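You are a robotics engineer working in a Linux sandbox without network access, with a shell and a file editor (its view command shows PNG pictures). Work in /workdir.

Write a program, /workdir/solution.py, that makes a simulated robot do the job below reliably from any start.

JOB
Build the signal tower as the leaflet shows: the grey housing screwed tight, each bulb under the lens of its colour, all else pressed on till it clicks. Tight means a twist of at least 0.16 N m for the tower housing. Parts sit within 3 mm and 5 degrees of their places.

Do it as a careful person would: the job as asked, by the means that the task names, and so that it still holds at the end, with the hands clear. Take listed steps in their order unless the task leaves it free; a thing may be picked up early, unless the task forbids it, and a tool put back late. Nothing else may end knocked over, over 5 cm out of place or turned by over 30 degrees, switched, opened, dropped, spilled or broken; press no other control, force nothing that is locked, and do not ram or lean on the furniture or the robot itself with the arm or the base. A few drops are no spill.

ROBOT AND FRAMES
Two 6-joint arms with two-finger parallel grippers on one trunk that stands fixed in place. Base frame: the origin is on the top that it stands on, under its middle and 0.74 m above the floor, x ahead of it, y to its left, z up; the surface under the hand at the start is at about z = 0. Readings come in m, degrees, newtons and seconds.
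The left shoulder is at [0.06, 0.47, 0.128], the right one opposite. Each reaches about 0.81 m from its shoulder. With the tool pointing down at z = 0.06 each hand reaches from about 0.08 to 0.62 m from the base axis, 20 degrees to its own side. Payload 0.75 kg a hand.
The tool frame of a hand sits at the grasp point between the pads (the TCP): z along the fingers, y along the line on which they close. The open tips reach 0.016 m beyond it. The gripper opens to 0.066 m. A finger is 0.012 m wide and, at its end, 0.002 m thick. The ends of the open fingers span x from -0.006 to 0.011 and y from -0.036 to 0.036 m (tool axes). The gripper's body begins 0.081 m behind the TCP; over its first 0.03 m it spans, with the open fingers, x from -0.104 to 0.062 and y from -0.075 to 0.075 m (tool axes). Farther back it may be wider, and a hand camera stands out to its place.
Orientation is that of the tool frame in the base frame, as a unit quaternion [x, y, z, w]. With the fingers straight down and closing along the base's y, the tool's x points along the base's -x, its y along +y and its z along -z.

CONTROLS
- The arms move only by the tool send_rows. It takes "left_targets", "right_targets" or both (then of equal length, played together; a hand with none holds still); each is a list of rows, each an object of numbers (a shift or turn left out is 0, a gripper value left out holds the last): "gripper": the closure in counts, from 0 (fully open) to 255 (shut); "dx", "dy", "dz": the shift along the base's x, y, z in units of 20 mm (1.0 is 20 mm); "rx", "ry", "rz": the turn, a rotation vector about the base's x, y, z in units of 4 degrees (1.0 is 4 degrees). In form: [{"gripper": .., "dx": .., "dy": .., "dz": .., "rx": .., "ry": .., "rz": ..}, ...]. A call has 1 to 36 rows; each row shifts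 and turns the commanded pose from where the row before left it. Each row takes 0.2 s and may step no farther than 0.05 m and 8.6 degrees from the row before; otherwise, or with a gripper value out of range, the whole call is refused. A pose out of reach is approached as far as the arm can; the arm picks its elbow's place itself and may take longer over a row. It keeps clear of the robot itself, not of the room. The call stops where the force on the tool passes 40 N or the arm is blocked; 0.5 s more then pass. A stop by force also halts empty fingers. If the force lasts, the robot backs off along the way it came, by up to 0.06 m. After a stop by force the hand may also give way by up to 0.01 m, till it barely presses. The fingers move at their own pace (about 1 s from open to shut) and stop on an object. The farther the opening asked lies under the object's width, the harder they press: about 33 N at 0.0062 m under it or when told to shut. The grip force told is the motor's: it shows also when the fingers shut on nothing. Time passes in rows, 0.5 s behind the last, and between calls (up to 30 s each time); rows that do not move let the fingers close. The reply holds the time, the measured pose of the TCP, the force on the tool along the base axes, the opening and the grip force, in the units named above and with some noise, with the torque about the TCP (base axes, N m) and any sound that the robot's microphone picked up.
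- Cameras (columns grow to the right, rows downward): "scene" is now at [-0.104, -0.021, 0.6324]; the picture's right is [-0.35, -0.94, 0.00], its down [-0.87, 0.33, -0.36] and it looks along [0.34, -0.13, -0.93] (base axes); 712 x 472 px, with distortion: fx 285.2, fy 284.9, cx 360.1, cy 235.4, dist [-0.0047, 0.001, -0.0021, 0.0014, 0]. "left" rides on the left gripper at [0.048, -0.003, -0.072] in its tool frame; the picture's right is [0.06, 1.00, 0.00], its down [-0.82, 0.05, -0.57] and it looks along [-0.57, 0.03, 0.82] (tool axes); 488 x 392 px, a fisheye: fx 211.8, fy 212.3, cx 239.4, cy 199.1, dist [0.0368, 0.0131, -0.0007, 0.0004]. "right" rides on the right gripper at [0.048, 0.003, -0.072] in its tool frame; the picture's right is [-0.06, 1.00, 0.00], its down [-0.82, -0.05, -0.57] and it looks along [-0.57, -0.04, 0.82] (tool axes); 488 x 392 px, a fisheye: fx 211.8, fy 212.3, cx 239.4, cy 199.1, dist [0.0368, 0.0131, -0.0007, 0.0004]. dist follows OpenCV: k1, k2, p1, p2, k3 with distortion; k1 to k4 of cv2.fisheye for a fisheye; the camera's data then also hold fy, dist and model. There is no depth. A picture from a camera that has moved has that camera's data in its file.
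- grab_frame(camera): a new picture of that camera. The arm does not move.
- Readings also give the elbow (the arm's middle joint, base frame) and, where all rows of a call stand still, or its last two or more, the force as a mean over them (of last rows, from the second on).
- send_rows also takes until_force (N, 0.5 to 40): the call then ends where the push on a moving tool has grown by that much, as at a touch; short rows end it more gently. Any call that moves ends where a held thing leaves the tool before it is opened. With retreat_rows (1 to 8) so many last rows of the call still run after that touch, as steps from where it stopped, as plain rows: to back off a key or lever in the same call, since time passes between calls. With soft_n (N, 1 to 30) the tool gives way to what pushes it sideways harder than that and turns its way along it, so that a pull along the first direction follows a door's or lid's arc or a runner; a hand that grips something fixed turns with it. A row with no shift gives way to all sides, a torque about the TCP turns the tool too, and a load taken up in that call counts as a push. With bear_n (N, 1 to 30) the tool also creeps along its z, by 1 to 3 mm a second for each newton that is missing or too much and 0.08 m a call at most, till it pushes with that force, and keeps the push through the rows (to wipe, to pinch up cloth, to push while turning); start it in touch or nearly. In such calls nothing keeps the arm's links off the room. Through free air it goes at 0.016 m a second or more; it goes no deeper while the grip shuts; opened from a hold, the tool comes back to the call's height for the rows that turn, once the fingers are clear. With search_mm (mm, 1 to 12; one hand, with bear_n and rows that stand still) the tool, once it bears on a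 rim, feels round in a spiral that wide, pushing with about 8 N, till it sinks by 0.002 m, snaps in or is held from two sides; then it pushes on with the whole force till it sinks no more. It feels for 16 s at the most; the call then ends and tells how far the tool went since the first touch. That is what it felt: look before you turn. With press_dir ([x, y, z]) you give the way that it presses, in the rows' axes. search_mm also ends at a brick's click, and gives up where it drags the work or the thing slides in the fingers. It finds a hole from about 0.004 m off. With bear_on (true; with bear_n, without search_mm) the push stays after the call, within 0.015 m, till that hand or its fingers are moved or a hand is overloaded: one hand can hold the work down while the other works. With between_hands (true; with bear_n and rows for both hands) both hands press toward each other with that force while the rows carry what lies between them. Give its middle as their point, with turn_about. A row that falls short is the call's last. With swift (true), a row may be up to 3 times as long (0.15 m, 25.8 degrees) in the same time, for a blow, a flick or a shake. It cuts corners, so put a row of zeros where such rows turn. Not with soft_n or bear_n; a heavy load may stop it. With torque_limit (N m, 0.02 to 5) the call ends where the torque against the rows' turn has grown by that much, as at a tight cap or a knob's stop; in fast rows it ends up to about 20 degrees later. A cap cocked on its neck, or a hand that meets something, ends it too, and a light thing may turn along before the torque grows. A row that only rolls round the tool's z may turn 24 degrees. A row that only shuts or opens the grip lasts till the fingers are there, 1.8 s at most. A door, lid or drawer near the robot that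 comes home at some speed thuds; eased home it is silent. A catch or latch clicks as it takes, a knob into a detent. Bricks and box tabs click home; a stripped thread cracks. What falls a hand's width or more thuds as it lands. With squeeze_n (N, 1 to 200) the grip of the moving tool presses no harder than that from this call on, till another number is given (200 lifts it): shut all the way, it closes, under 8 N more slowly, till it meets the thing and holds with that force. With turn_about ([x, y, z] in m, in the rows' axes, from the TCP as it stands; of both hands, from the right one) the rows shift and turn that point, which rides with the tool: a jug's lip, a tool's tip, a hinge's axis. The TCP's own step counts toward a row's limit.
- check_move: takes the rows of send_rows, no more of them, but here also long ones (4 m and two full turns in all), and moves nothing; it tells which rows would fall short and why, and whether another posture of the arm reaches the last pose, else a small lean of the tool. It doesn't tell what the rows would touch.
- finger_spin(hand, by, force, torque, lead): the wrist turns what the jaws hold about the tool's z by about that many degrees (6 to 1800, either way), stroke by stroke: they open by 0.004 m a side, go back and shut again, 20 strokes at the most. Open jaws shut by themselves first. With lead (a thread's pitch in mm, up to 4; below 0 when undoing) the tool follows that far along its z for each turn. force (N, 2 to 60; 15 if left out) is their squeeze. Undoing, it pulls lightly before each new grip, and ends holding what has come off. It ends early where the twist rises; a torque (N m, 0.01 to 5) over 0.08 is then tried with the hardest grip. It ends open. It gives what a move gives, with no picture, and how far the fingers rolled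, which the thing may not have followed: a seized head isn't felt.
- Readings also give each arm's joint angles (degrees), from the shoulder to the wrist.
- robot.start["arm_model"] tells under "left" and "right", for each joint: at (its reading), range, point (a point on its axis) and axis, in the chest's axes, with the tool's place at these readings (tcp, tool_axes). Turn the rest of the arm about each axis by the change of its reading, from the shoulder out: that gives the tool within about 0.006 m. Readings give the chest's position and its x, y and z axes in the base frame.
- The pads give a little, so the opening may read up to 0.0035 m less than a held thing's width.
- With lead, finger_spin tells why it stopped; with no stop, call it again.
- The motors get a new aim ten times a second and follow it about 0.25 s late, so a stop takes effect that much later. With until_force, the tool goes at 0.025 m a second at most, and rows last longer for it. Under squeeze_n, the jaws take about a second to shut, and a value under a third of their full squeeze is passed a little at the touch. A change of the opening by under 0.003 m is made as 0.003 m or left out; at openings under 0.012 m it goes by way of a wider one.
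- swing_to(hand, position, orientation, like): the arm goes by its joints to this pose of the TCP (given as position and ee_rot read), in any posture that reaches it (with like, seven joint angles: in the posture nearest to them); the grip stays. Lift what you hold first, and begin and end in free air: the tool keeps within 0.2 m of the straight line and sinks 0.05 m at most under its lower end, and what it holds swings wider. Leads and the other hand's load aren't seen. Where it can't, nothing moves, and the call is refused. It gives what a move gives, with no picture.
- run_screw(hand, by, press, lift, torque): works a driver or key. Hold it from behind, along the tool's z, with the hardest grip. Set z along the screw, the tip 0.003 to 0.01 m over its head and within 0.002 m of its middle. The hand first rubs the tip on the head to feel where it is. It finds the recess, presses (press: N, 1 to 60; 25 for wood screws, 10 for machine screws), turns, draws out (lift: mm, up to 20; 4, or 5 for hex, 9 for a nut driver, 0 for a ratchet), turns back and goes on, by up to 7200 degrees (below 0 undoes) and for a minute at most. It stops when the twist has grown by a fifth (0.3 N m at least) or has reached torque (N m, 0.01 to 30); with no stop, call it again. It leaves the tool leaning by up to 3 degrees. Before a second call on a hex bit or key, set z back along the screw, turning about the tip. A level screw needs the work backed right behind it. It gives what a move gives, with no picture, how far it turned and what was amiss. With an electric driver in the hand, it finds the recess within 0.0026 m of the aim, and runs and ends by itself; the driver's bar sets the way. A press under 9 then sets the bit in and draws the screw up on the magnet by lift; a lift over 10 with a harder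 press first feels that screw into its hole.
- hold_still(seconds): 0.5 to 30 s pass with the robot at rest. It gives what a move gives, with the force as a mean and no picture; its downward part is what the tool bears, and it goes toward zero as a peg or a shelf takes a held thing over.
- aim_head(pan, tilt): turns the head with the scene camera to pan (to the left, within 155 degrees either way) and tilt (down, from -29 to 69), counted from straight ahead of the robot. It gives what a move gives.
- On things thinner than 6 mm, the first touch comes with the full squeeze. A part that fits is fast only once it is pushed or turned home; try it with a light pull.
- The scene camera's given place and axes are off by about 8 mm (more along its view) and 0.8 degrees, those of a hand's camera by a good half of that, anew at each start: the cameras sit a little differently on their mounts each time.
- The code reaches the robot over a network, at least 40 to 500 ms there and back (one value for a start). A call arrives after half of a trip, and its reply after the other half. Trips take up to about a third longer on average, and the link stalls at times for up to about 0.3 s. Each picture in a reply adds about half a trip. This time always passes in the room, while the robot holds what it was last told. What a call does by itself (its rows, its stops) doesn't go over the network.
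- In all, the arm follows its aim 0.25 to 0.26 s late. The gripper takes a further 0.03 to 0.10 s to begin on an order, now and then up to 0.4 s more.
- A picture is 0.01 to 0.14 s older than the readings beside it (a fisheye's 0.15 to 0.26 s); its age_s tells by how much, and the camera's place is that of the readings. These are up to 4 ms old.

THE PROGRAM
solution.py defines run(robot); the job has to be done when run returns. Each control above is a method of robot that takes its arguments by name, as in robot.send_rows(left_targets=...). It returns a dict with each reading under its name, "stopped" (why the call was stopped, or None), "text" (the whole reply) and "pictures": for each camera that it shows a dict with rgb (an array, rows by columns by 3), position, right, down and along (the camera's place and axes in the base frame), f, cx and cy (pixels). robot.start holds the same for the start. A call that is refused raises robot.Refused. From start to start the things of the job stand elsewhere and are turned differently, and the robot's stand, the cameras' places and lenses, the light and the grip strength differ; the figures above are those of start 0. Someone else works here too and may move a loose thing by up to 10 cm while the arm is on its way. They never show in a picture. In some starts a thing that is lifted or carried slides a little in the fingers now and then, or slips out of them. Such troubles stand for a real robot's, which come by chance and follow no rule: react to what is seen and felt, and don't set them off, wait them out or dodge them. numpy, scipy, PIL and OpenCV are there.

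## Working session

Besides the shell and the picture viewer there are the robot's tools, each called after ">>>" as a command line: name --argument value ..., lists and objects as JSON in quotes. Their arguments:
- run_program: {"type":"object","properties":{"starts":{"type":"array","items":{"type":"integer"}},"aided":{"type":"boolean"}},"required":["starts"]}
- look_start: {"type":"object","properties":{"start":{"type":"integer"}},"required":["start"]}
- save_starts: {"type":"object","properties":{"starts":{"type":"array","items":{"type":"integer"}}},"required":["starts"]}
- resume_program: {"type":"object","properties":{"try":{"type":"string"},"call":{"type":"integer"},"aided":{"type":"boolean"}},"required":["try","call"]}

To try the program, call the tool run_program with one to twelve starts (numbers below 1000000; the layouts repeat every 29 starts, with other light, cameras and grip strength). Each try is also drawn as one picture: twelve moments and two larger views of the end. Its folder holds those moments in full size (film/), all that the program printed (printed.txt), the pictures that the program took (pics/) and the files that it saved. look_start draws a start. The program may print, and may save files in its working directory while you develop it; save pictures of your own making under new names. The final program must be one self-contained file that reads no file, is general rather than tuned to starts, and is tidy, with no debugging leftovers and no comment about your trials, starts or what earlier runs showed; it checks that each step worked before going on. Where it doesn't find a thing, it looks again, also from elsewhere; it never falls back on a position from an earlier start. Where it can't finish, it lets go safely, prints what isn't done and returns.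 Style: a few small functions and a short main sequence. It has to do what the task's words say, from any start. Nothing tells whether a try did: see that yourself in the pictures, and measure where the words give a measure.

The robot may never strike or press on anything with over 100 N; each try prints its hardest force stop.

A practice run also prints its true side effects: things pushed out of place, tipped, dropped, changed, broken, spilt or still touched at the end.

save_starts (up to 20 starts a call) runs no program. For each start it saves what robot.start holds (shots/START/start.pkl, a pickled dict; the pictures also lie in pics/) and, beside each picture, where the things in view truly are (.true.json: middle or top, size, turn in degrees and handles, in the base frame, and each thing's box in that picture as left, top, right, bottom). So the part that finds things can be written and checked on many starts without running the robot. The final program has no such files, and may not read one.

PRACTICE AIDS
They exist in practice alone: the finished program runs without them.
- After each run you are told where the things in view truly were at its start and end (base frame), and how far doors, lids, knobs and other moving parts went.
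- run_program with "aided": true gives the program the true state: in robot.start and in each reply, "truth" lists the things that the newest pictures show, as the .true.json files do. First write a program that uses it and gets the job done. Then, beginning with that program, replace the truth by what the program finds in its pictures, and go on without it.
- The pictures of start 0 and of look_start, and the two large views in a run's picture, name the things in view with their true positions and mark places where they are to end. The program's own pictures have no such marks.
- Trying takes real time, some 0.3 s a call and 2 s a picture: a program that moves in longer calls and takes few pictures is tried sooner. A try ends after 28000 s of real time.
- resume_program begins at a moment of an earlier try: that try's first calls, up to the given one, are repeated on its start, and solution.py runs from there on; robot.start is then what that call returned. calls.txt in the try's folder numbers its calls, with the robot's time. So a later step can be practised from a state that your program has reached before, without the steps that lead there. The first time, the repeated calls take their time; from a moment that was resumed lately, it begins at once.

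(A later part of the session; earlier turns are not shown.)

```bash
cd /workdir; cat src/e_survey.py src/f_plan.py
```

```text
# ---------------------------------------------------------------- finding things

Leaflet = namedtuple("Leaflet", "middle along back half_width")
KEY_COLOURS = {"base": ("black", "grey"), "housing": ("black", "grey"), "buzzer": ("black", "grey"),
               "cover": ("white", "ivory"), "yellow bulb": ("yellow", "brass", "wood")}


def largest_patch(mask, closing):
    mask = cv2.morphologyEx(mask, cv2.MORPH_CLOSE, np.ones((closing, closing), np.uint8))
    count, labels, stats, _ = cv2.connectedComponentsWithStats(mask)
    return labels == 1 + stats[1:, cv2.CC_STAT_AREA].argmax() if count > 1 else mask > 0


def find_leaflet(view):
    """The line on which the leaflet's lower edge stands, or None."""
    rows, columns = np.indices(view.hidden.shape)
    coarse = view.on_plane(np.c_[columns[::4, ::4].ravel(), rows[::4, ::4].ravel()], 0)
    ahead = ((coarse[:, 0] > 0.25) & (abs(coarse[:, 1]) < 0.8)).reshape(rows[::4, ::4].shape)
    patch = largest_patch(view.mask_of("white", "ivory") * ahead[rows // 4, columns // 4], 3)
    if patch.sum() < 1500:
        return None
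    used = np.flatnonzero(patch.any(0))
    foot = view.on_plane(np.c_[used, (rows * patch).max(0)[used]], 0)[:, :2]
    best = np.zeros(1, bool), None
    for angle in np.arange(-40, 40.1) * DEG:
        back = np.array([np.cos(angle), np.sin(angle)])
        near = abs((foot @ back)[:, None] - foot @ back) < 0.005
        best = max(best, (near[near.sum(1).argmax()], back), key=lambda b: b[0].sum())
    foot, back = foot[best[0]], best[1]
    along = np.array([-back[1], back[0]])
    ends = (foot @ along).min(), (foot @ along).max()
    middle = back * np.median(foot @ back) + along * np.mean(ends)
    return Leaflet(middle, along, back, 0.21 + max(0, 0.42 - np.ptp(ends)) / 2)


def leaflet_posts(leaflet):
    sideways = np.linspace(-1, 1, 13) * (leaflet.half_width - 0.02)
    return [[*(leaflet.middle + leaflet.along * s + leaflet.back * (0.035 + 0.5 * z)), 0.04, 0, z + 0.055]
            for s in sideways for z in np.arange(5) * 0.055]


def find_block(view):
    """Posts that fill the wooden block; none if it does not show."""
    mask = cv2.morphologyEx(view.mask_of("wood"), cv2.MORPH_OPEN, np.ones((3, 3), np.uint8))
    if len(rows):
        spots = view.on_plane(np.c_[columns, rows], 0.016)
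        mask[rows, columns] = (spots[:, 0] < 0.6) & (abs(spots[:, 1]) < 0.6)
    rows, columns = np.nonzero(largest_patch(mask, 5))
    if len(rows) < 150:
        return []
    spots = view.on_plane(np.c_[columns, rows], 0.016)[:, :2]
    along = np.linalg.eigh(np.cov(spots.T))[1][:, 1]
    return [[*(spots.mean(0) + along * s), 0.025, 0, 0.017] for s in np.linspace(-0.052, 0.052, 5)]


def robot_posts():
    """The mast, which leans back, and the arms' feet."""
    posts = [[0, 0, 0.046, 0, 0.02], [0, 0, 0.04, 0, 0.12]]
    posts += [[-0.3 * (z - 0.1), 0, 0.032, z, z + 0.06] for z in np.arange(0.1, 0.6, 0.06)]
    for x, y, _ in SHOULDERS.values():
        posts += [[x, y, 0.108, 0, 0.02], [x, y, 0.085, 0, 0.17], [x - 0.13, y, 0.07, 0, 0.08]]
    return posts


def rest_poses(name, spot, fallen):
    """How a part may rest over a spot on the table."""
    if name == "base":
        return [standing(spot).moved(0, UP * a) for a in np.arange(0, 120, 20) * DEG]
    sides = [lying(name, spot, a) for a in np.arange(0, 360, 24) * DEG]
    if is_bulb(name):
        return sides
    return [standing(spot)] + ([upside_down(name, spot)] + sides) * bool(fallen)


def likely_pixels(view, name, tile):
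    """A grid over the patches that have the part's colour and about its size."""
    def opened(mask, width):
        size = max(1, int(width * view.focal[0] / view.pose.p[2]))
        return cv2.morphologyEx(mask, cv2.MORPH_OPEN, np.ones((size, size), np.uint8))
    mask = view.mask_of(*KEY_COLOURS.get(name, name.split()[:1]))
    least, most = (0.004, 0.016) if name == "base" or is_bulb(name) else (0.008, 0.075)
    mask = cv2.dilate(opened(mask - opened(mask, most + 0.01 * is_bulb(name)), least), np.ones((tile, tile)))
    pixels = grid(np.arange(0, mask.shape[1], tile), np.arange(0, mask.shape[0], tile))
    return pixels[mask[pixels[:, 1], pixels[:, 0]] > 0]


def oddness(name, pose, lost_at):
    """What speaks against a find: fallen over, far from where it was lost, or sought there in vain."""
    gaps = [apart(middle_of(name, pose), place) for place in lost_at]
    fallen = pose.axis[2] < 0.7 and not is_bulb(name)
    return 0.1 * fallen + 0.05 * (min(gaps, default=0) > 0.13) + 0.15 * (min(gaps, default=1) < 0.012)


def hunt(view, name, others, leaflet, lost_at=(), around=None):
    """The best score and pose of a part on the table, anywhere in the view or around a place."""
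    def is_free(places, margin):
        free = (places[:, 0] > -0.2) & (places[:, 0] < 0.68) & (abs(places[:, 1]) < 0.7)
        free &= apart(places.T, view.pose.p) < (0.3 if view.fisheye else 1)
        if around is not None:
            free &= apart(places.T, around) < 0.14
        if leaflet:
            offset = places[:, :2] - leaflet.middle
            free &= (offset @ leaflet.back < 0) | (abs(offset @ leaflet.along) > leaflet.half_width + 0.15)
        for other, where in others:
            free &= apart(places.T, middle_of(other, where)) > radius_of(other) + margin
        for x, y, radius, low, _ in robot_posts():
            free &= (apart(places.T, (x, y)) > radius) | (low > 0)
        return free

    tile = 10 if is_bulb(name) else 20
    pixels = likely_pixels(view, name, tile)
    if not len(pixels):
        return 0, None
    spots = view.on_plane(pixels, 0.008 if name == "base" else min(height_of(name) / 2, radius_of(name)))
    trials = [search(view, name, pose, tile / 2 + 1 + 4 * (name == "base"))
              for spot in spots[is_free(spots, 0)] for pose in rest_poses(name, spot, len(lost_at))]
    best = 0, None
    for _, pose in sorted(trials, key=lambda trial: oddness(name, trial[1], lost_at) - trial[0])[:12]:
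        score, pose = search(view, name, on_table(view, name, pose), 2, others)
        pose = on_table(view, name, pose)
        if score > best[0] and is_free(middle_of(name, pose)[None], radius_of(name) / 2)[0]:
            score *= min(1, colour_match(view, outline(view, name, pose, others)[0]) / 0.7)
            best = max(best, (score - oddness(name, pose, lost_at), pose), key=lambda trial: trial[0])
    return best


def on_table(view, name, pose):
    """Slides a part along the line of sight till it rests on the table."""
    middle = middle_of(name, pose)
    height = height_of(name) / 2 if abs(pose.axis[2]) > 0.7 else radius_of(name)
    return pose.moved(view.on_plane(view.project(middle), height)[0] - middle)


# ---------------------------------------------------------------- planning

FINGER_TIP = np.array([[8, 0, 16.2], [-1.5, 0, 15.5]]) * MM
GRIP_HEIGHTS = {"housing": 0.028, "lens": 0.025, "buzzer": 0.015, "cover": 0.0095, "bulb": 0.019}
SLANTS = np.array([0, 15, -15, 30, -30, 45, -45, 52, -52, 58, -58, 70, -70, 90, -90, 110, -110,
                   128, -128, 180])
AZIMUTHS = turns(np.arange(0, 360, 15)[:, None] * DEG * UP)
HOVER = 0.075

Option = namedtuple("Option", "cost tool")
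Plan = namedtuple("Plan", "cost hand slant take leave stage")


def kind_of(name):
    return name.split()[-1]


def opening_for(name):
    return 0.03 if is_bulb(name) else OPEN


def grip_pose(name, slant):
    """A part in the tool frame, its axis slanted from the fingers by so many degrees."""
    R = turn([0, np.pi - slant * DEG, 0])
    middle = GRIP * [0.2, 1, 1] if name == "housing" and slant == 0 else GRIP
    return Pose(middle - R[:, 2] * GRIP_HEIGHTS[kind_of(name)], R)


def off_table(tool, opening):
    """Raises a tool pose till the fingertips clear the table."""
    lowest = (tool @ FINGER_TIP)[:, 2].min() - abs(tool.R[2, 1]) * opening / 2
    return tool.moved(UP * max(0, 0.0015 - lowest))


def part_post(name, pose):
    middle, upright = middle_of(name, pose), abs(pose.axis[2]) > 0.9
    radius = radius_of(name) if upright else np.hypot(radius_of(name), height_of(name) / 2)
    if name == "base":
        return [*middle[:2], 0.03, 0, height_of(name)]
    return [*middle[:2], radius, 0, middle[2] + (height_of(name) / 2 if upright else radius_of(name))]


def lift_over_seat(name):
    """How far over its seat a part is clear of the tower, and of a bulb on it."""
    return 0.052 if kind_of(name) == "lens" else 0.03


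def look_shift(name, R, slant):
    """From the seat to where the camera sees the tower past the part in the hand."""
    back = -unit(R[..., 0] * [1, 1, 0]) * np.clip(0.055 + 0.0009 * np.asarray(slant), 0.01, 0.055)[..., None]
    return back + UP * lift_over_seat(name)


def clearance(hand, angles, posts, opening, load=()):
    centres, radii = arm_balls(hand, angles, opening, load)
    low, high = centres.min((0, 1)) - 0.1, centres.max((0, 1)) + 0.1
    near = (posts[:, :2] + posts[:, 2:3] > low[:2]).all(1) & (posts[:, :2] - posts[:, 2:3] < high[:2]).all(1)
    over_table = (centres[..., 2] - radii)[:, radii > 0.012].min(1)
    return np.minimum(gap_to(posts[near], centres, radii), over_table + 0.01)


def awkwardness(hand, tools, shifts, posts, opening):
    """A cost for each tool pose with its shifted stations; infinite where one is out of bounds."""
    angles = np.array([angles_for(hand, Pose(tools.p + shift, tools.R)) for shift in shifts])
    room = joint_room(angles).min(0)
    usable = (room > 0) & (np.ptp(angles, axis=0).max(-1) < 70 * DEG)
    gap = np.zeros(len(room))
    if usable.any():
        gaps = clearance(hand, angles[:, usable].reshape(-1, 6), posts, opening)
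        gap[usable] = gaps.reshape(len(shifts), -1).min(0)
    cost = 3 * np.maximum(1 - gap / 0.03, 0) ** 2 + 4 * np.maximum(1 - gap / 0.006, 0) ** 2
    cost += np.clip(1 - room / (15 * DEG), 0, 1) ** 2 + 0.1 * abs(angles[0][:, [3, 5]]).sum(-1)
    return np.where(usable & (gap > -0.002), cost, np.inf), angles[0]


def options(hand, name, pose, posts, on_tower=False, near=None):
    """For each slant, the best tool pose in which this hand holds the part at pose."""
    grips = [grip_pose(name, slant).inv for slant in SLANTS]
    R = np.concatenate([pose.R @ AZIMUTHS @ grip.R for grip in grips])
    p = np.concatenate([pose.p + pose.R @ AZIMUTHS @ grip.p for grip in grips])
    fit = (R[:, 2, 2] < -0.5) & (abs(R[:, 2, 1]) < 0.3)
    tools, slants = Pose(p[fit], R[fit]), np.repeat(SLANTS, len(AZIMUTHS))[fit]
    if not fit.any():
        return {}
    shifts = [0, UP * HOVER]
    if on_tower:
        shifts = [0, UP * lift_over_seat(name), look_shift(name, tools.R, slants)]
    cost, angles = awkwardness(hand, tools, shifts, posts, opening_for(name))
    cost += 0.6 * (1 - tools.R[:, 2, 2] ** 2) + 20 * tools.R[:, 2, 1] ** 2
    if on_tower:
        cost += np.maximum(1 - angles[:, 2] / (70 * DEG), 0) * 2
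    if near is not None:
        cost += 0.1 * abs(angles - near).max(-1)
    order = [k for k in np.argsort(-cost) if np.isfinite(cost[k])]
    return {slants[k]: Option(cost[k], Pose(tools.p[k], tools.R[k])) for k in order}


def screw_sector(hand, tool, posts):
    """The widest range of the last joint in which the hand turns freely at this pose."""
    angles = np.tile(angles_for(hand, tool), (67, 1))
    angles[:, 5] = np.linspace(-165, 165, 67) * DEG
    free = (clearance(hand, angles, posts, OPEN) > 0.006) & (joint_room(angles) > 0)
    edges = np.flatnonzero(np.diff(np.r_[0, free, 0])).reshape(-1, 2)
    first, last = max(edges, key=np.ptp, default=(0, 1))
    return angles[first], angles[last - 1]


def screw_options(hand, seat, posts):
    """The housing is held straight, at the start of the longest stroke."""
    first, last = screw_sector(hand, seat @ grip_pose("housing", 0).inv, posts)
    tool, stroke = chain(hand, first)[0], last[5] - first[5]
    shifts = [0, UP * lift_over_seat("housing")]
    cost = awkwardness(hand, Pose([tool.p], [tool.R]), shifts, posts, OPEN)[0][0]
    if stroke < 40 * DEG or not np.isfinite(cost):
        return {}
    return {0: Option(min(cost, 1) + 2 * max(0, np.pi / stroke - 1), tool)}


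def best_pair(takes, leaves, stage=None):
    """The cheapest hand and slant that serve at both ends; each is a dict of options by hand."""
    plans = [Plan(take.cost + leaves[hand][slant].cost, hand, slant, take.tool, leaves[hand][slant].tool, stage)
             for hand in takes for slant, take in takes[hand].items() if slant in leaves[hand]]
    return min(plans, key=lambda plan: plan.cost, default=Plan(np.inf, *[None] * 5))


def free_spots(posts, count):
    """Spots well apart from each other and from all things, where a part may be put down."""
    spots = grid(np.arange(0.14, 0.43, 0.02), np.arange(-0.34, 0.35, 0.02), [0.01])
    gaps = gap_to(posts, spots[:, None], 0)
    merit = np.minimum(gaps, 0.11) - 0.1 * abs(spots[:, 1])
    chosen = []
    for k in np.argsort(-merit):
        if gaps[k] > 0.05 and all(apart(spots[k], spot) > 0.07 for spot in chosen):
            chosen.append(spots[k])
    return chosen[:count]


def plan_move(name, pose, seat, posts, off_tower, angles, failed=()):
    """How to bring a part to its seat: at once, or by way of a better pose on the table."""
    takes = {hand: options(hand, name, pose, posts[hand], near=angles[hand]) for hand in posts}
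    for hand, slant in failed:
        if slant in takes[hand]:
            takes[hand][slant] = Option(takes[hand][slant].cost + 1, takes[hand][slant].tool)
    seats = {hand: screw_options(hand, seat, off_tower[hand]) if name == "housing"
             else options(hand, name, seat, off_tower[hand], True) for hand in posts}
    best = best_pair(takes, seats)
    for spot in free_spots(posts["left"], 10):
        stages = [standing(spot)]
        if is_bulb(name) or pose.axis[2] < -0.7:
            stages = [lying(name, spot, heading) for heading in np.arange(0, 360, 30) * DEG]
        for stage in stages:
            if best.cost < 3.2:
                return best
            there = {hand: options(hand, name, stage, posts[hand]) for hand in posts}
            first = best_pair(takes, there, stage)
            cost = first.cost + best_pair(there, seats).cost + 1.5
            best = min(best, first._replace(cost=cost), key=lambda plan: plan.cost)
    return best


def between(corners, step):
    legs = [np.linspace(a, b, int(abs(b - a).max() / step) + 2) for a, b in zip(corners, corners[1:])]
    return np.vstack(legs)


def route(hand, start, goal, posts, opening, load):
    """Corners of a clear way through the joints' space, or None."""
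    def clear(corners):
        path = between(corners, 4 * DEG)
        from_ends = abs(path[:, None] - [start, goal]).max(-1)
        needed = np.minimum(0.026, (at_ends - 0.004 + 0.03 * from_ends).min(-1))
        return (clearance(hand, path, posts, opening, load) > needed).all()

    at_ends = clearance(hand, np.array([start, goal]), posts, opening, load)
    if clear([start, goal]):
        return [start, goal]
    random, ways = np.random.default_rng(0), []
    for size in np.linspace(0.3, 1.8, 500):
        shares = np.sort(random.uniform(-0.2, 1.2, (2, 1)), axis=0).clip(0, 1)
        detour = (random.normal(size=(2, 6)) * [8, 6, 12, 10, 12, 10] - [0, 16, 0, 0, 0, 0]) * DEG * size
        vias = np.clip(start + shares * (goal - start) + detour, *JOINT_LIMITS)
        if clear([vias[0], vias[0]]) and clear([vias[1], vias[1]]) and clear([start, *vias, goal]):
            ways.append([start, *vias, goal])
            if len(ways) == 3:
                break
    return min(ways, key=lambda way: len(between(way, DEG)), default=None)


def viewpoints(hand, target, posts, count):
    """Tool poses, unlike each other, from which the hand's camera sees target."""
    R = np.concatenate([AZIMUTHS @ turn([0, np.pi + lean * DEG, 0]) for lean in (-35, -15, 5, 25)])
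    tools = Pose(target - R @ [0.02, 0, 0.16], R)
    cost, angles = awkwardness(hand, tools, [0, UP * -0.03], posts, OPEN)
    chosen = []
    while len(chosen) < count and cost.min() < 5:
        best = cost.argmin()
        chosen.append(Pose(tools.p[best], R[best]))
        cost += 2 * np.exp(-np.linalg.norm(angles - angles[best], axis=1) ** 2)
    return chosen
```

```bash
cd /workdir; cat src/g_arm.py src/h_bench.py
```

```text
# ---------------------------------------------------------------- moving an arm

ROW_KEYS = ("dx", "dy", "dz", "rx", "ry", "rz")
ROW_UNITS = np.array([0.02] * 3 + [4 * DEG] * 3)
STIFFNESS = np.array([140, 265, 240, 55, 80, 15])
SCATTER = np.array([0.08, 0.16, 0.27, 0.24, 0.18, 0.3]) * DEG
SHOULDER = np.eye(6)[1]

# How unsure are each joint's sag and friction, and the command that a stop leaves behind.
LAG_SPREAD = np.repeat([0.25 * DEG, 0.2 * DEG, 0], 6)
STOP_SPREAD = np.r_[np.zeros(12), [0.004] * 3, [1.2 * DEG] * 3]


def rows_for(step, most=8.4 * DEG):
    count = int(max(np.linalg.norm(step[:3]) / 0.048, np.linalg.norm(step[3:]) / most)) + 1
    return [dict(zip(ROW_KEYS, (step / count / ROW_UNITS).tolist())) for _ in range(count)]


def paced(hand, path, stride):
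    """Joint angles along a fine path, a row apart, closer together at both ends."""
    tools = chain(hand, path)[0]
    turned = Rotation.from_matrix(tools.R[1:] @ np.swapaxes(tools.R[:-1], 1, 2)).magnitude()
    rows = np.maximum(np.linalg.norm(np.diff(tools.p, axis=0), axis=1) / stride, turned / (7.8 * DEG))
    rows = np.r_[0, np.cumsum(rows + 1e-9)]
    marks = [rows[-1]]
    if rows[-1] > 1.2:
        marks = [*np.linspace(0.5, rows[-1] - 0.6, int(rows[-1] - 1.1) + 2), rows[-1] - 0.15, rows[-1]]
    elif rows[-1] > 0.15:
        marks = [0.75 * rows[-1], rows[-1]]
    return np.array([np.interp(marks, rows, joint) for joint in path.T]).T


class Arm:
    """Drives one arm to true poses, making up for the map's joint errors, its sag and friction."""

    def __init__(self, robot, world, hand):
        self.robot, self.world, self.hand, self.reply = robot, world, hand, robot.start
        self.trim, self.doubt = np.zeros((2, 6)), np.diag(LAG_SPREAD ** 2)
        self.heard = ""
        self.resync()

    def reading(self, name):
        return np.array(self.reply[f"{self.hand}_{name}"])

    @property
    def tool(self):
        return self.world.tool(self.hand)

    @property
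    def angles(self):
        return angles_for(self.hand, self.tool)

    @property
    def aims(self):
        return angles_for(self.hand, self.command) + self.angles - self.world.angles[self.hand]

    @property
    def opening(self):
        return float(self.reading("gripper_width"))

    def holds(self, name):
        return abs(self.opening - 2 * radius_of(name)) < 0.005

    def resync(self):
        angles = self.world.angles[self.hand]
        self.command = chain(self.hand, angles + joint_lag(self.hand, angles)[0])[0]
        self.doubt += np.diag(STOP_SPREAD ** 2)
        self.bearing = 0

    def send(self, rows, **options):
        """Plays rows; gives why they were stopped, if they were."""
        for first in range(0, len(rows), 36):
            self.reply = self.robot.send_rows(**{self.hand + "_targets": rows[first:first + 36]}, **options)
            self.world.angles[self.hand] = angles_for(self.hand, tool_reading(self.reply, self.hand))
            self.heard += "".join(line for line in self.reply["text"].splitlines() if "heard" in line)
            if self.reply["stopped"]:
                self.resync()
                return self.reply["stopped"]
        return None

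    def rows_to(self, aims):
        """Rows that carry the command through the given joint aims."""
        rows = []
        for aim in aims:
            pose = chain(self.hand, self.world.reading_for(self.hand, chain(self.hand, aim)[0]))[0]
            rows += rows_for(self.command.step_to(pose))
            self.command = pose
        return rows

    def aim(self, angles, way=0):
        """The aim that brings the joints to these angles, each moving that way (-1 to 1)."""
        sag, friction = joint_lag(self.hand, angles) + self.trim
        return angles + sag + way * friction

    def learn_lag(self, travel, way, short):
        """A Kalman filter puts what a move fell short down to sag, friction and a lost command."""
        kept = np.exp(-0.02 - np.linalg.norm(travel))
        fading = np.where(LAG_SPREAD > 0, kept, 1)
        self.doubt = np.outer(fading, fading) * self.doubt + np.diag((1 - fading ** 2) * LAG_SPREAD ** 2)
        moved = abs(way) == 1
        slopes = np.c_[np.eye(6), np.diag(way), np.linalg.inv(jacobian(self.hand, self.angles, self.tool.p))][moved]
        noise = np.eye(moved.sum()) * ((0.05 + 0.2 * (1 - kept)) * DEG) ** 2
        gain = self.doubt @ slopes.T @ np.linalg.inv(slopes @ self.doubt @ slopes.T + noise)
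        change = (gain @ short[moved]).reshape(3, 6)
        self.doubt -= gain @ slopes @ self.doubt
        self.trim = np.clip(self.trim + change[:2], -0.8 * DEG, 0.8 * DEG)
        self.command = self.command.moved(*-change[2].reshape(2, 3))

    def line_to(self, tool):
        poses = [self.tool.toward(tool, share) for share in np.linspace(0, 1, 12)]
        return angles_for(self.hand, Pose([pose.p for pose in poses], [pose.R for pose in poses]))

    def aims_along(self, paths, stride):
        steps = np.vstack([self.angles, *(paced(self.hand, path, stride) for path in paths)])
        ways = np.clip(np.diff(steps, axis=0) / (0.01 * DEG), -1, 1)
        return [self.aim(angles, way) for angles, way in zip(steps[1:], ways)], ways[-1]

    def follow(self, paths, opening=None, stride=0.034):
        """Moves along paths in free air and leaves the joints at ease."""
        start, goal = self.angles, paths[-1][-1]
        aims, way = self.aims_along(paths, stride)
        rows = self.rows_to([*aims, aims[-1], self.aim(goal)])
        if opening is not None:
            rows[0]["gripper"] = 255 * (1 - opening / OPEN)
        stopped, self.bearing = self.send(rows), 0
        short = goal - self.angles
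        if stopped or abs(short).max() > 6 * DEG:
            raise Trouble(stopped or f"the {self.hand} arm fell short")
        if abs(self.reading("wrist_force")[2]) < 7:
            self.learn_lag(goal - start, way, short)

    def move(self, tool, opening=None):
        self.follow([self.line_to(tool)], opening, 0.02)

    def settle(self, tool, within):
        for _ in range(4):
            miss = self.tool.step_to(tool)
            if np.linalg.norm(miss[:3]) < within and np.linalg.norm(miss[3:]) < 1.2 * DEG:
                return
            self.move(tool)

    def rise(self, height, opening=None):
        self.move(self.tool.moved(UP * height), opening)

    def grip(self, opening, squeeze=200):
        self.send([{"gripper": 255 * (1 - opening / OPEN)}], squeeze_n=squeeze)

    def roll(self, angle, first_rows=(), **options):
        """Turns the hand about its own axis."""
        step = np.r_[0, 0, 0, self.command.axis * angle]
        self.command = self.command.moved(0, step[3:])
        return self.send([*first_rows, *rows_for(step, 23 * DEG)], **options)

    def levers(self, angles):
        """How far each joint lowers the grip."""
        return -jacobian(self.hand, angles, chain(self.hand, angles)[0] @ GRIP)[2]

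    def swung_up(self, tool, height):
        """The pose from which the shoulder alone lowers the hand to tool."""
        angles = angles_for(self.hand, tool)
        return chain(self.hand, angles - SHOULDER * height / self.levers(angles)[1])[0]

    def nudge(self, point, target):
        """Turns a joint or two so that the shoulder will lower point onto target, if that helps.

        Every joint that turns ends a little off, so the fewer turn the better."""
        moves = jacobian(self.hand, self.angles, point)[:3]
        lowered = np.eye(3) - np.outer(moves[:, 1], UP) / moves[2, 1]
        miss, moves = lowered @ (target - point), lowered @ moves
        best = miss @ miss, np.zeros(6)
        for joints in itertools.combinations_with_replacement((0, 2, 3, 4), 2):
            used = moves * np.isin(range(6), joints)
            change = np.linalg.solve(used.T @ used + 0.03 ** 2 * np.eye(6), used.T @ miss)
            left = miss @ (miss - used @ change) + 0.5 * np.sum((used * SCATTER) ** 2)
            best = min(best, (left, change), key=lambda trial: trial[0])
        way, goal = np.sign(best[1]), self.angles + best[1]
        if way.any():
            pulse, ease = (np.where(way, self.aim(goal, push), self.aims) for push in (way, 0))
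            self.send(self.rows_to([pulse, pulse, ease]))
            self.learn_lag(best[1], way, goal - self.angles)
        return way.any()

    def press(self, force, depth=0.0):
        """The shoulder lowers the hand by depth and bears down; the other joints only brace."""
        levers = self.levers(self.angles)
        goal = self.aims + (force - self.bearing) * levers / STIFFNESS
        goal[1] = (self.aim(self.angles, np.sign(force + depth)) + force * levers / STIFFNESS)[1] + depth / levers[1]
        self.bearing = force
        return self.send(self.rows_to(np.linspace(self.aims, goal, 5 if depth else 3)[1:]))


# ---------------------------------------------------------------- the robot at its bench

# The height of each part's foot in the finished tower, in the order of the leaflet.
SEATS = {"housing": 0.022, "green bulb": 0.06, "green lens": 0.062, "yellow bulb": 0.1,
         "yellow lens": 0.102, "red bulb": 0.14, "red lens": 0.142, "buzzer": 0.182, "cover": 0.208}
SEARCH_ORDER = ["green lens", "yellow lens", "red lens", "housing", "buzzer", "cover", "base",
                "green bulb", "yellow bulb", "red bulb"]
SEARCH_SPOTS = [(0.08, 0.17), (0.3, 0.1), (0.3, 0.3), (0.35, 0.5)]
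PARK = np.array([0, -25, 110, 0, 95, 0]) * DEG


class Bench:
    """The two arms, the cameras, and what they have found out about the table."""

    def __init__(self, robot):
        self.robot, self.world = robot, Map(robot.start)
        self.arms = {hand: Arm(robot, self.world, hand) for hand in SHOULDERS}
        self.tower, self.block, self.pan = ["base"], [], None
        self.lost_at, self.taken_from = {name: [] for name in SHAPES}, {}
        self.view = self.world.view("scene", robot.start["pictures"]["scene"])
        self.leaflet = find_leaflet(self.view)

    def other(self, arm):
        return next(other for other in self.arms.values() if other is not arm)

    def held_by(self, arm):
        return [name for name, holder in self.world.holder.items() if holder == arm.hand]

    def posts(self, arm, *but):
        """All that this arm has to keep clear of, with the other arm parked."""
        posts = robot_posts() + self.block + (leaflet_posts(self.leaflet) if self.leaflet else [])
        posts += [part_post(name, pose) for name, pose in self.world.parts(*but, *self.held_by(arm))]
        posts += [[*places[-1][:2], 0.13, 0, 0.046] for name, places in self.lost_at.items()
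                  if places and name not in self.world.holder]
        centres, radii = arm_balls(self.other(arm).hand, PARK)
        return np.array(posts + [[x, y, r, z - r, z + r] for (x, y, z), r in zip(centres[0], radii)])

    def go(self, arm, goal, opening=None):
        load = [[*middle_of(name, self.world.local(name)), 1.1 * radius_of(name) + 0.005]
                for name in self.held_by(arm)]
        corners = route(arm.hand, arm.angles, goal, self.posts(arm), max(arm.opening, opening or 0), load)
        if corners is None:
            raise Trouble(f"there is no clear way for the {arm.hand} arm")
        arm.follow([np.linspace(a, b, 40) for a, b in zip(corners, corners[1:])], opening)

    def park(self, *arms):
        for arm in arms:
            if abs(arm.angles - PARK).max() > 8 * DEG:
                self.go(arm, PARK)

    def travel(self, arm, tool, opening=None):
        self.park(self.other(arm))
        self.go(arm, angles_for(arm.hand, tool), opening)

    def look(self, arm=None):
        """Takes a picture with a hand's or the head's camera; gives how well each part matches."""
        camera = arm.hand if arm else "scene"
        picture = self.robot.grab_frame(camera=camera)["pictures"][camera]
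        self.view = self.world.view(camera, picture, arm.opening if arm else OPEN)
        for name in self.held_by(arm) if arm else []:
            self.slip = self.world.follow_slip(self.view, name, 8)
        return self.world.observe(camera, self.view, bool(arm) and arm.opening > OPEN - 0.0005)

    def look_from_head(self, pan=0):
        if pan != self.pan:
            self.robot.aim_head(pan=pan, tilt=65)
        self.pan = pan
        return self.look()

    def looks_from_hand(self, arm, target, count):
        """Looks at a place from several sides, one after the other."""
        for tool in viewpoints(arm.hand, target, self.posts(arm), count):
            self.travel(arm, tool, OPEN)
            yield self.look(arm)

    def lose(self, name):
        self.lost_at[name].append(middle_of(name, self.world.pose(name)))
        self.world.forget(name)

    def pick_out(self, names, around=None):
        """Hunts for parts in the newest picture and puts them on the map; gives those not found."""
        missing = []
        for name in names:
            score, pose = hunt(self.view, name, self.world.parts(name), self.leaflet, self.lost_at[name], around)
            if score > 0.6:
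                turnable = name == "base" or abs(pose.axis[2]) < 0.7
                self.world.put(name, pose, flat_spread(0.03, 0.3 * turnable))
            else:
                missing.append(name)
        if len(missing) < len(names):
            self.world.observe(self.view.camera, self.view)
        return missing

    def find_with_head(self, names):
        self.park(*self.arms.values())
        for pan in (0, 50, -50):
            if names:
                self.look_from_head(pan)
                names = self.pick_out(names)
            if pan == 0 and not self.block:
                self.leaflet, self.block = find_leaflet(self.view) or self.leaflet, find_block(self.view)
        return names

    def find_with_hands(self, names):
        for arm in self.arms.values():
            for x, y in SEARCH_SPOTS:
                spot = np.array([x, np.copysign(y, SHOULDERS[arm.hand][1]), 0.05])
                for _ in self.looks_from_hand(arm, spot, 1) if names else ():
                    names = self.pick_out(names)
        if names:
            raise Trouble(f"the {names[0]} is nowhere to be seen")

    def survey(self):
        """Finds all parts and calibrates both arms on them."""
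        for hand in self.arms:
            self.world.find_mount(hand, self.robot.start["pictures"][hand])
        missing = self.find_with_head(SEARCH_ORDER)
        self.find_with_hands([name for name in missing if name == "base"])
        missing = [name for name in missing if name != "base"]
        for arm in self.arms.values():
            places = np.array([pose.p for _, pose in self.world.parts()])
            own = places[np.argsort(apart(places.T, SHOULDERS[arm.hand]))[:5]]
            for target in (own.mean(0), self.world.pose("base").p):
                for _ in self.looks_from_hand(arm, target, 2):
                    missing = self.pick_out(missing)
        self.find_with_hands(missing)

    def notice_moves(self):
        """Loose parts that the head's camera should show but doesn't have been moved."""
        seen = self.look_from_head()
        for name, pose in self.world.parts(*self.tower, *seen):
            if outline(self.view, name, pose, self.world.parts(name))[1] > 0.7:
                self.pick_out([name], around=pose.p)

    def seat(self, name):
        return Pose([*self.world.pose("base").p[:2], SEATS[name]])

    def plan(self, name, failed):
        arms = self.arms.items()
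        plan = plan_move(name, self.world.pose(name), self.seat(name),
                         {hand: self.posts(arm, name) for hand, arm in arms},
                         {hand: self.posts(arm, name, *self.tower) for hand, arm in arms},
                         {hand: arm.angles for hand, arm in arms}, failed)
        if plan.hand is None:
            self.lose(name)
            raise Trouble(f"no hand can get at the {name}")
        return plan
```

```bash
cd /workdir; cat src/i_job.py; cat dev/tail.py; cat dev/s.sh dev/o.sh; ls dev
```

```text
# ---------------------------------------------------------------- handling the parts

GRASP_SPREAD = [0.7 * MM, 0.3 * MM, 0.7 * MM, 0.7 * DEG, 1.5 * DEG, 0.7 * DEG]
# How far over its seat a part meets the rim of what it goes into.
RIMS = {"housing": 0.008, "bulb": 0.0065, "lens": 0.0045, "buzzer": 0.0045, "cover": 0.004}
OFFSETS = np.array([[0, 0, 0], [0, 0, 0], [1.3, 0, 0], [-0.7, 1.1, 0], [-0.7, -1.1, 0]]) * MM
PRESSES = (8, 14, 20, 26, 32)
THREAD, PITCH = 0.007, 0.00175
SNUG, TIGHT = 0.25, 0.45


def spot(bench, arm, name, spread):
    """Looks at a loose part, which has to be about where it was."""
    world = bench.world
    world.loosen(name, flat_spread(spread, 30 * spread * (abs(world.pose(name).axis[2]) < 0.7)))
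    if bench.look(arm).get(name, 0) < 0.65:
        bench.lose(name)
        raise Moved(f"the {name} is not where it was")


def between_pads(held):
    """Closing jaws centre a part and square it to their faces."""
    axis = unit(held.axis * [1, 0, 1])
    return Pose(held.p * [1, 0, 1], turn(np.cross(held.axis, axis)) @ held.R)


def check_hold(bench, arm, name):
    """Sees how the part sits in the fingers now."""
    if not arm.holds(name) or bench.look(arm).get(name, 0) < 0.5:
        raise Trouble(f"the {name} is not in the fingers as it should be")


def fetch(bench, name, plan):
    arm, world = bench.arms[plan.hand], bench.world
    grasp = world.pose(name).inv @ plan.take
    bench.travel(arm, plan.take.moved(UP * HOVER), opening_for(name))
    for height, spread, within in ((0.028, 0.005, 0.003), (0, 0.001, 0.001)):
        spot(bench, arm, name, spread)
        take = off_table(world.pose(name) @ grasp, arm.opening)
        if apart(arm.tool.p, take.p) > 0.015:
            raise Moved(f"the {name} is not where it was")
        arm.settle(take.moved(UP * height), within)
    spot(bench, arm, name, 0.0003)
    held = between_pads(arm.tool.inv @ world.pose(name))
    arm.grip(0)
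    bench.taken_from[name] = world.pose(name), take
    world.put(name, held, np.zeros(6), arm.hand)
    world.loosen(name, GRASP_SPREAD, GRIP)
    arm.rise(HOVER)
    check_hold(bench, arm, name)


def tool_for(bench, name, place, like):
    """The tool pose, turned about like another, that puts the held part at place."""
    held = bench.world.local(name)
    axis = like.R @ held.axis
    R = turn(unit(np.cross(axis, place.axis)) * np.arccos(min(1, axis @ place.axis))) @ like.R
    return Pose(place.p - R @ held.p, R)


def set_down(bench, arm, name, place, like):
    """Puts the held part on the table."""
    bench.travel(arm, like.moved(UP * HOVER))
    for height, within in ((0.012, 0.003), (0.001, 0.0015)):
        bench.look(arm)
        arm.settle(off_table(tool_for(bench, name, place, like), opening_for(name)).moved(UP * height), within)
    arm.grip(opening_for(name))
    bench.world.put(name, place, flat_spread(0.003, 0.1 * is_bulb(name)))
    arm.rise(HOVER)
    spot(bench, arm, name, 0.003)


def line_up(bench, name, plan, from_afar=True, offset=0.0):
    """Lowers the held part into its seat; gives the tool's pose with the part right home."""
    def over_seat(shift):
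        return tool_for(bench, name, bench.seat(name), plan.leave).moved(shift)

    arm, rim = bench.arms[plan.hand], UP * RIMS[kind_of(name)] + offset
    if from_afar:
        aside = look_shift(name, plan.leave.R, plan.slant)
        bench.travel(arm, over_seat(aside + UP * 0.03))
        arm.move(over_seat(aside))
        check_hold(bench, arm, name)
        arm.move(over_seat(UP * lift_over_seat(name)))
    arm.settle(arm.swung_up(over_seat(rim), 0.007), 0.003)
    check_hold(bench, arm, name)
    arm.settle(arm.swung_up(over_seat(rim), 0.007), 0.003)
    for _ in range(7):
        if not arm.nudge(bench.world.pose(name).p, bench.seat(name).p + rim):
            break
    arm.heard = ""
    arm.press(0, bench.world.pose(name).p[2] - SEATS[name] - (THREAD - 0.0025) * (name == "housing"))
    return over_seat(0)


def press_home(bench, name, plan):
    """Presses the held part on, harder and harder, till it snaps in; off a rim it tries again."""
    arm = bench.arms[plan.hand]
    for attempt, offset in enumerate(OFFSETS):
        line_up(bench, name, plan, attempt == 0, offset)
        for force in PRESSES:
            on_rim = bench.world.pose(name).p[2] > SEATS[name] + RIMS[kind_of(name)] - 0.0005
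            if "snap" in arm.heard or on_rim and force > PRESSES[1 + attempt // 2] or arm.press(force):
                break
        arm.press(5)
        if "snap" in arm.heard:
            return
        arm.rise(0.01)
    raise Trouble(f"the {name} does not snap in")


def twist_of(arm):
    return arm.reading("torque")[2]


def tighten(arm):
    """Turns on in small steps with the full grip; gives whether the housing came tight."""
    arm.grip(0)
    for _ in range(10):
        arm.roll(4 * DEG)
        if twist_of(arm) > TIGHT:
            return True
    return False


def regrip(arm, seated, roll, height):
    """Opens the hand and turns it back to a roll of the last joint, at a height over the seat."""
    arm.roll(roll - arm.angles[5], [{"gripper": 0}])
    goal = angles_for(arm.hand, seated.moved(UP * height))
    arm.move(chain(arm.hand, np.r_[goal[:5], roll])[0])


def screw_on(bench, name, plan):
    """Runs the housing down its thread, stroke by stroke, and tightens it."""
    arm = bench.arms[plan.hand]
    seated = line_up(bench, name, plan)
    first, last = (end[5] for end in screw_sector(arm.hand, seated, bench.posts(arm, *bench.tower)))
    turns_made, tight = 0, False
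    while not tight and turns_made < 1.5 * THREAD / PITCH:
        before = arm.angles[5]
        arm.grip(0, 14)
        snug = arm.roll(last - before, torque_limit=SNUG) or twist_of(arm) > SNUG
        turns_made += (arm.angles[5] - before) / (2 * np.pi)
        height = max(0, THREAD - PITCH * (turns_made + (last - first) / (2 * np.pi)))
        regrip(arm, seated, max(first, arm.angles[5] - 45 * DEG) if snug else first, height)
        tight = snug and tighten(arm)
    if tight and turns_made > 0.5 * THREAD / PITCH:
        return
    for _ in range(int((turns_made + 0.5) * 2 * np.pi / (last - first)) + 1):
        regrip(arm, seated, last, THREAD / 2)
        arm.grip(0)
        arm.roll(first - last)
    raise Trouble("the housing does not take the thread")


def sits_on_tower(bench, arm, name):
    """Looks whether the part is on top of the tower, from elsewhere too if need be."""
    bench.world.put_on_base(name, SEATS[name], [0.001, 0.001, 0.003, DEG, DEG, 0])
    for seen in itertools.chain([bench.look(arm)], bench.looks_from_hand(arm, bench.seat(name).p, 2)):
        if seen.get(name, 0) > 0.55:
            return True
    bench.lose(name)
    return False


def leave_on_tower(bench, arm, name):
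    arm.grip(opening_for(name))
    bench.world.forget(name)
    arm.rise(0.06)
    if not sits_on_tower(bench, arm, name) or bench.world.pose(name).p[2] > SEATS[name] + 0.005:
        raise Trouble(f"the {name} does not sit in its place")
    bench.tower.append(name)


def back_off(bench, arm):
    """After a mishap: lifts the hand clear, and puts what it still holds back where it came from."""
    over_tower = apart(arm.tool.p, bench.seat("cover").p) < 0.03
    dropped = [name for name in bench.held_by(arm) if not arm.holds(name)]
    for name in dropped:
        bench.lose(name)
    if arm.tool.p[2] < 0.11 + SEATS.get(bench.tower[-1], 0) * over_tower:
        arm.rise(0.06, OPEN if dropped else None)
    for name in bench.held_by(arm):
        set_down(bench, arm, name, *bench.taken_from[name])
    if dropped and over_tower:
        sits_on_tower(bench, arm, dropped[0])


def try_part(bench, name, failed):
    """Moves a part to the tower, or to a better place on the table; gives whether it is fitted."""
    for arm in bench.arms.values():
        if bench.held_by(arm):
            back_off(bench, arm)
    if name not in bench.world.holder:
        bench.find_with_hands(bench.find_with_head([name]))
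    bench.notice_moves()
    plan = bench.plan(name, failed)
    arm = bench.arms[plan.hand]
    failed.append((plan.hand, plan.slant))
    fetch(bench, name, plan)
    if plan.stage:
        set_down(bench, arm, name, plan.stage, plan.leave)
        failed.pop()
    else:
        (screw_on if name == "housing" else press_home)(bench, name, plan)
        leave_on_tower(bench, arm, name)


def add_part(bench, name):
    """Gets one part onto the tower, starting over after each mishap."""
    failed = []
    for _ in range(10):
        try:
            try_part(bench, name, failed)
        except Trouble as trouble:
            print(f"Mishap: {trouble}.")
            if isinstance(trouble, Moved):
                failed.pop()
            for arm in bench.arms.values():
                with suppress(Trouble):
                    back_off(bench, arm)
        if name in bench.tower:
            return
    raise Trouble(f"the {name} could not be fitted")


def clear_hands(bench):
    for arm in bench.arms.values():
        with suppress(Trouble):
            bench.park(arm)


def run(robot):
    bench = Bench(robot)
    try:
        bench.survey()
        for name in SEATS:
            add_part(bench, name)
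        print("The signal tower is built.")
    except (Trouble, robot.Refused) as trouble:
        print(f"Stopped: {trouble}. Not fitted: {', '.join(n for n in SEATS if n not in bench.tower)}.")
    clear_hands(bench)


# ================================================================ DEV TAIL
import pickle, os, time, sys, traceback
np.set_printoptions(precision=1, suppress=True, linewidth=200)
_out = None
def say(*a):
    global _out
    _out = _out or open('out.txt', 'w')
    print(*a, file=_out, flush=True)
def tname(n): return 'tower ' + n if n in ('housing', 'buzzer', 'cover') else n
def freeze(o):
    if isinstance(o, Pose): return ('__P', o.p.copy(), o.R.copy())
    if isinstance(o, Leaflet): return ('__L', *o)
    if isinstance(o, Plan): return ('__N', *map(freeze, o))
    if isinstance(o, dict): return {k: freeze(v) for k, v in o.items() if k not in ('robot', 'view', 'world', 'arms', 'pictures')}
    if isinstance(o, np.ndarray): return o.copy()
    if isinstance(o, list): return list(o)
    if type(o) is tuple: return ('__T', *map(freeze, o))
    return o
def thaw(o):
    if isinstance(o, tuple) and o and isinstance(o[0], str):
        if o[0] == '__P': return Pose(*o[1:])
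        if o[0] == '__T': return tuple(map(thaw, o[1:]))
        if o[0] == '__L': return Leaflet(*o[1:])
        if o[0] == '__N': return Plan(*map(thaw, o[1:]))
    if isinstance(o, dict): return {k: thaw(v) for k, v in o.items()}
    return o
class Spy:
    def __init__(s, robot):
        s.r, s.start, s.Refused, s.n, s.t, s.truth = robot, robot.start, robot.Refused, 0, 0, {}
    def __getattr__(s, name):
        def call(**kw):
            r = getattr(s.r, name)(**kw); s.n += 1; s.t = r.get('time_s', s.t); s.last = r
            if r.get('truth'):
                tr = r['truth']; tr = tr['things'] if isinstance(tr, dict) else tr
                s.truth = {t['name']: t for t in tr}
            extra = [l[:90] for l in r['text'].splitlines() if any(w in l.lower() for w in ('sound', 'click', 'thud', 'crack', 'heard', 'micro', 'felt', 'search', 'first touch'))]
            if name == 'send_rows':
                h = 'left' if 'left_targets' in kw else 'right'
                opt = {k: v for k, v in kw.items() if 'targets' not in k and v != 200}
                say(f"  #{s.n} t{s.t:.0f} {h[0]} {len(kw[h + '_targets'])}r {sys._getframe(3).f_code.co_name}<{sys._getframe(5).f_code.co_name}", opt or '', 'F', np.array(r[h + '_wrist_force']), 'Tz %.2f' % r[h + '_torque'][2], 'w %.1f' % (r[h + '_gripper_width'] * 1e3), (r['stopped'] or '')[:110], *extra)
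            elif extra: say('  #', s.n, name, *extra)
            return r
        return call
def state_of(b):
    return dict(bench=freeze(vars(b)), world=freeze(vars(b.world)), arms={h: freeze(vars(a)) for h, a in b.arms.items()}, n=b.robot.n)
def checkpoint(b, tag, **more):
    pickle.dump(dict(state_of(b), more=freeze(more)), open(f'ck_{tag}.pkl'.replace(' ', '_'), 'wb'))
    say(f'== checkpoint {tag} call {b.robot.n} t {b.robot.t:.0f} real {time.time() - _t0:.0f}')
def restore(robot, path):
    d = thaw(pickle.load(open(path, 'rb')))
    b = Bench.__new__(Bench); vars(b).update(d['bench']); b.robot = robot; robot.n = d['n']
    b.world = Map.__new__(Map); vars(b.world).update(d['world']); b.arms = {}
    for h, v in d['arms'].items():
        a = b.arms[h] = Arm.__new__(Arm); vars(a).update(v); a.robot, a.world = robot, b.world
    return b, d['more']
_look = Bench.look
def look(self, arm=None):
    before = state_of(self); c0 = time.process_time()
    seen = _look(self, arm); w = self.world; cam = arm.hand if arm else 'scene'
    pickle.dump(dict(before, camera=cam, picture=self.robot.last['pictures'][cam], after=freeze(vars(w)), truth=self.robot.truth), open(f'look_{self.robot.n:03d}.pkl', 'wb'))
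    def short(n): return ''.join(x[0] for x in n.split()) if ' ' in n else n[:3]
    def err(n):
        t = self.robot.truth.get(tname(n))
        if not t or n not in w.holder or not (w.holder[n] or n == FOCUS[0] or n == self.tower[-1]): return ''
        p = w.pose(n); return str((middle_of(n, p) - t['centre']) * 1e3) + 'tilt %.1f/%.1f' % (np.arccos(min(1, p.axis[2])) / DEG, t.get('tilt', -1))
    say(f"  #{self.robot.n} LOOK {cam} {time.process_time() - c0:.1f}s", *(f'{short(n)}:{s:.2f}{err(n)}' for n, s in seen.items()),
        *(f'| held {short(n)} {(w.local(n) @ (UP * GRIP_HEIGHTS[kind_of(n)])) * 1e3} sl {np.arctan2(w.local(n).axis[0], -w.local(n).axis[2]) / DEG:.1f} y {w.local(n).axis[1] / DEG:.1f} slip {self.slip[0]:.2f} {(self.slip[1] or 0) * 1e3:.1f}' for n in (self.held_by(arm) if arm else [])))
    return seen
Bench.look = look
MOVES = []
_send = Arm.send
def send(self, rows, **k):
    q0, cmd = self.world.angles[self.hand].copy(), angles_for(self.hand, self.command)
    r = _send(self, rows, **k)
    MOVES.append(dict(n=self.robot.n, who=sys._getframe(1).f_code.co_name, hand=self.hand, q0=q0, cmd=cmd, q=self.world.angles[self.hand].copy(), err=self.world.joint_error(self.hand), F=self.reading('wrist_force'), T=self.reading('torque'), stopped=r, rows=len(rows), w=self.opening, pulse=getattr(self, '_pulse', None)))
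    self._pulse = None
    pickle.dump(MOVES, open('moves.pkl', 'wb'))
    return r
Arm.send = send
_along = Arm.aims_along
def aims_along(self, paths, stride):
    aims, way = _along(self, paths, stride); self._pulse = (self.world.reading_for(self.hand, chain(self.hand, aims[-1])[0]), way, self.world.reading_for(self.hand, chain(self.hand, paths[-1][-1])[0]))
    return aims, way
Arm.aims_along = aims_along
_follow = Arm.follow
def follow(self, paths, *a, **k):
    try: _follow(self, paths, *a, **k)
    finally:
        g = paths[-1][-1]; m = chain(self.hand, g)[0].step_to(self.tool)
        say('      miss', m[:3] * 1e3, 'dq', np.round((self.angles - g) / DEG * 100).astype(int), 'q', np.round(g / DEG).astype(int), 'sync', SYNC.pop() if SYNC else '')
Arm.follow = follow
_plan = Bench.plan
def plan(self, name, failed):
    FOCUS[0] = name; c0 = time.process_time(); p = _plan(self, name, failed)
    say(f'PLAN {name} at', self.world.pose(name).p * 1e3, p.hand, p.slant, 'cost %.1f' % p.cost, p.stage and p.stage.p * 1e3, f'{time.process_time() - c0:.1f}s'); return p
Bench.plan = plan
FOCUS = [None]; _t0 = time.time()
def show_map(b):
    for h in b.arms: say(h, 'joint err', b.world.joint_error(h) / DEG, 'mount', b.world.state[b.world.slots[h]][:3] * 1e3, 'foot', b.world.state[b.world.slots[h + ' foot']] * 1e3, 'flange', b.world.state[b.world.slots[h + ' flange']][:3] * 1e3)
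    say('base', b.world.pose('base').p * 1e3, 'leaflet', b.leaflet and b.leaflet.middle * 1e3)

SYNC = []
_learn = Arm.learn_lag
def learn_lag(self, *a):
    c = self.command; _learn(self, *a); d = c.step_to(self.command)
    if np.linalg.norm(d[:3]) > 0.0007 or np.linalg.norm(d[3:]) > 0.3 * DEG: SYNC.append(np.r_[d[:3] * 1e3, d[3:] / DEG])
Arm.learn_lag = learn_lag
SEATED = [None]
_line_up = line_up
def line_up(bench, name, plan, *a, **k):
    SEATED[0] = bench, name, plan; return _line_up(bench, name, plan, *a, **k)
def where(arm):
    b, name, plan = SEATED[0]
    if name not in b.held_by(arm): return ''
    p = b.world.pose(name); return f'{(p.p - b.seat(name).p) * 1e3} tilt {p.axis[:2] / DEG}'
_press, _nudge = Arm.press, Arm.nudge
def press(self, force, depth=0.0):
    if depth > 0: checkpoint(SEATED[0][0], SEATED[0][1] + ' over', plan=SEATED[0][2])
    q = self.angles; r = _press(self, force, depth); say('      at', where(self), 'press', force, 'dq', np.round((self.angles - q) / DEG * 100).astype(int)); return r
def nudge(self, point, target):
    q = self.angles; m = jacobian(self.hand, q, point)[:3, 1]; e = target - point; e = e - m * e[2] / m[2]
    r = _nudge(self, point, target); say('      nudge miss was', -e[:2] * 1e3, 'dq', np.round((self.angles - q) / DEG * 100).astype(int) if r else 'none'); return r
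Arm.press, Arm.nudge = press, nudge
_add = add_part
def add_part(bench, name):
    checkpoint(bench, name); _add(bench, name)
_print = print
def print(*a, **k):
    _print(*a, **k)
    if not k: say('PRINT', *a)
_run = run
def resume(robot, path, name):
    b, more = restore(Spy(robot), path); names = list(SEATS)
    try:
        for n in names[names.index(name):]: add_part(b, n)
    except Trouble as e: print('Stopped', e)
    clear_hands(b)
def run(robot):
    try: _run(Spy(robot))
    except Exception: say(traceback.format_exc()); raise
    say('END real %.0f' % (time.time() - _t0))
#!/bin/bash
/workdir/dev/o.sh $1 | awk '/nudge miss/{sub(/ *nudge miss was /,"");sub(/ dq.*/,"");printf "%s",$0;n=1;next} / at .*press/{if(n){print "";n=0}; sub(/ *at /,"");sub(/ dq.*/,"");gsub(/  +/," ");printf "  %s;",$0;p=1;next} /PLAN|PRINT|heard|END|Error|Traceback|force|block/{if(/heard/&&!/force/){sub(/.*heard/,"HEARD");printf " %s",$0;next}; if(p||n)print "";p=0;n=0;print substr($0,1,170)}'
#!/bin/bash
sed -E 's/stopped in row [0-9]+ \(\w+ hand\): //; s/, .press_dir.: \[0, 0, -1\]//' $(ls -d /workdir/runs/${1}*|tail -1)/out.txt
an1.py
an2.py
e1.py
e2.py
e3.py
e4.py
e5.py
e6.py
e7.py
e8.py
e9.py
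fing.py
fit0.py
fit1.py
geo.py
geo2.py
kin0.py
layouts.pkl
lib0.py
load.py
mont.py
o.sh
plot.py
replay.py
s.sh
show.py
t_cal.py
t_crop.py
t_ekf.py
t_find.py
t_gap.py
t_gap2.py
t_k.py
t_kin.py
t_lag.py
t_leaf.py
t_log.py
t_log2.py
t_log3.py
t_map.py
t_mount.py
t_plan.py
t_raw.py
t_raw2.py
t_resid.py
t_small.py
t_stiff.py
t_survey.py
t_tight.py
t_tight2.py
t_tight3.py
t_tight4.py
t_var.py
t_zoom.py
tail.py
x1.py
x2.py
x3.py
x4.py
x5.py
```

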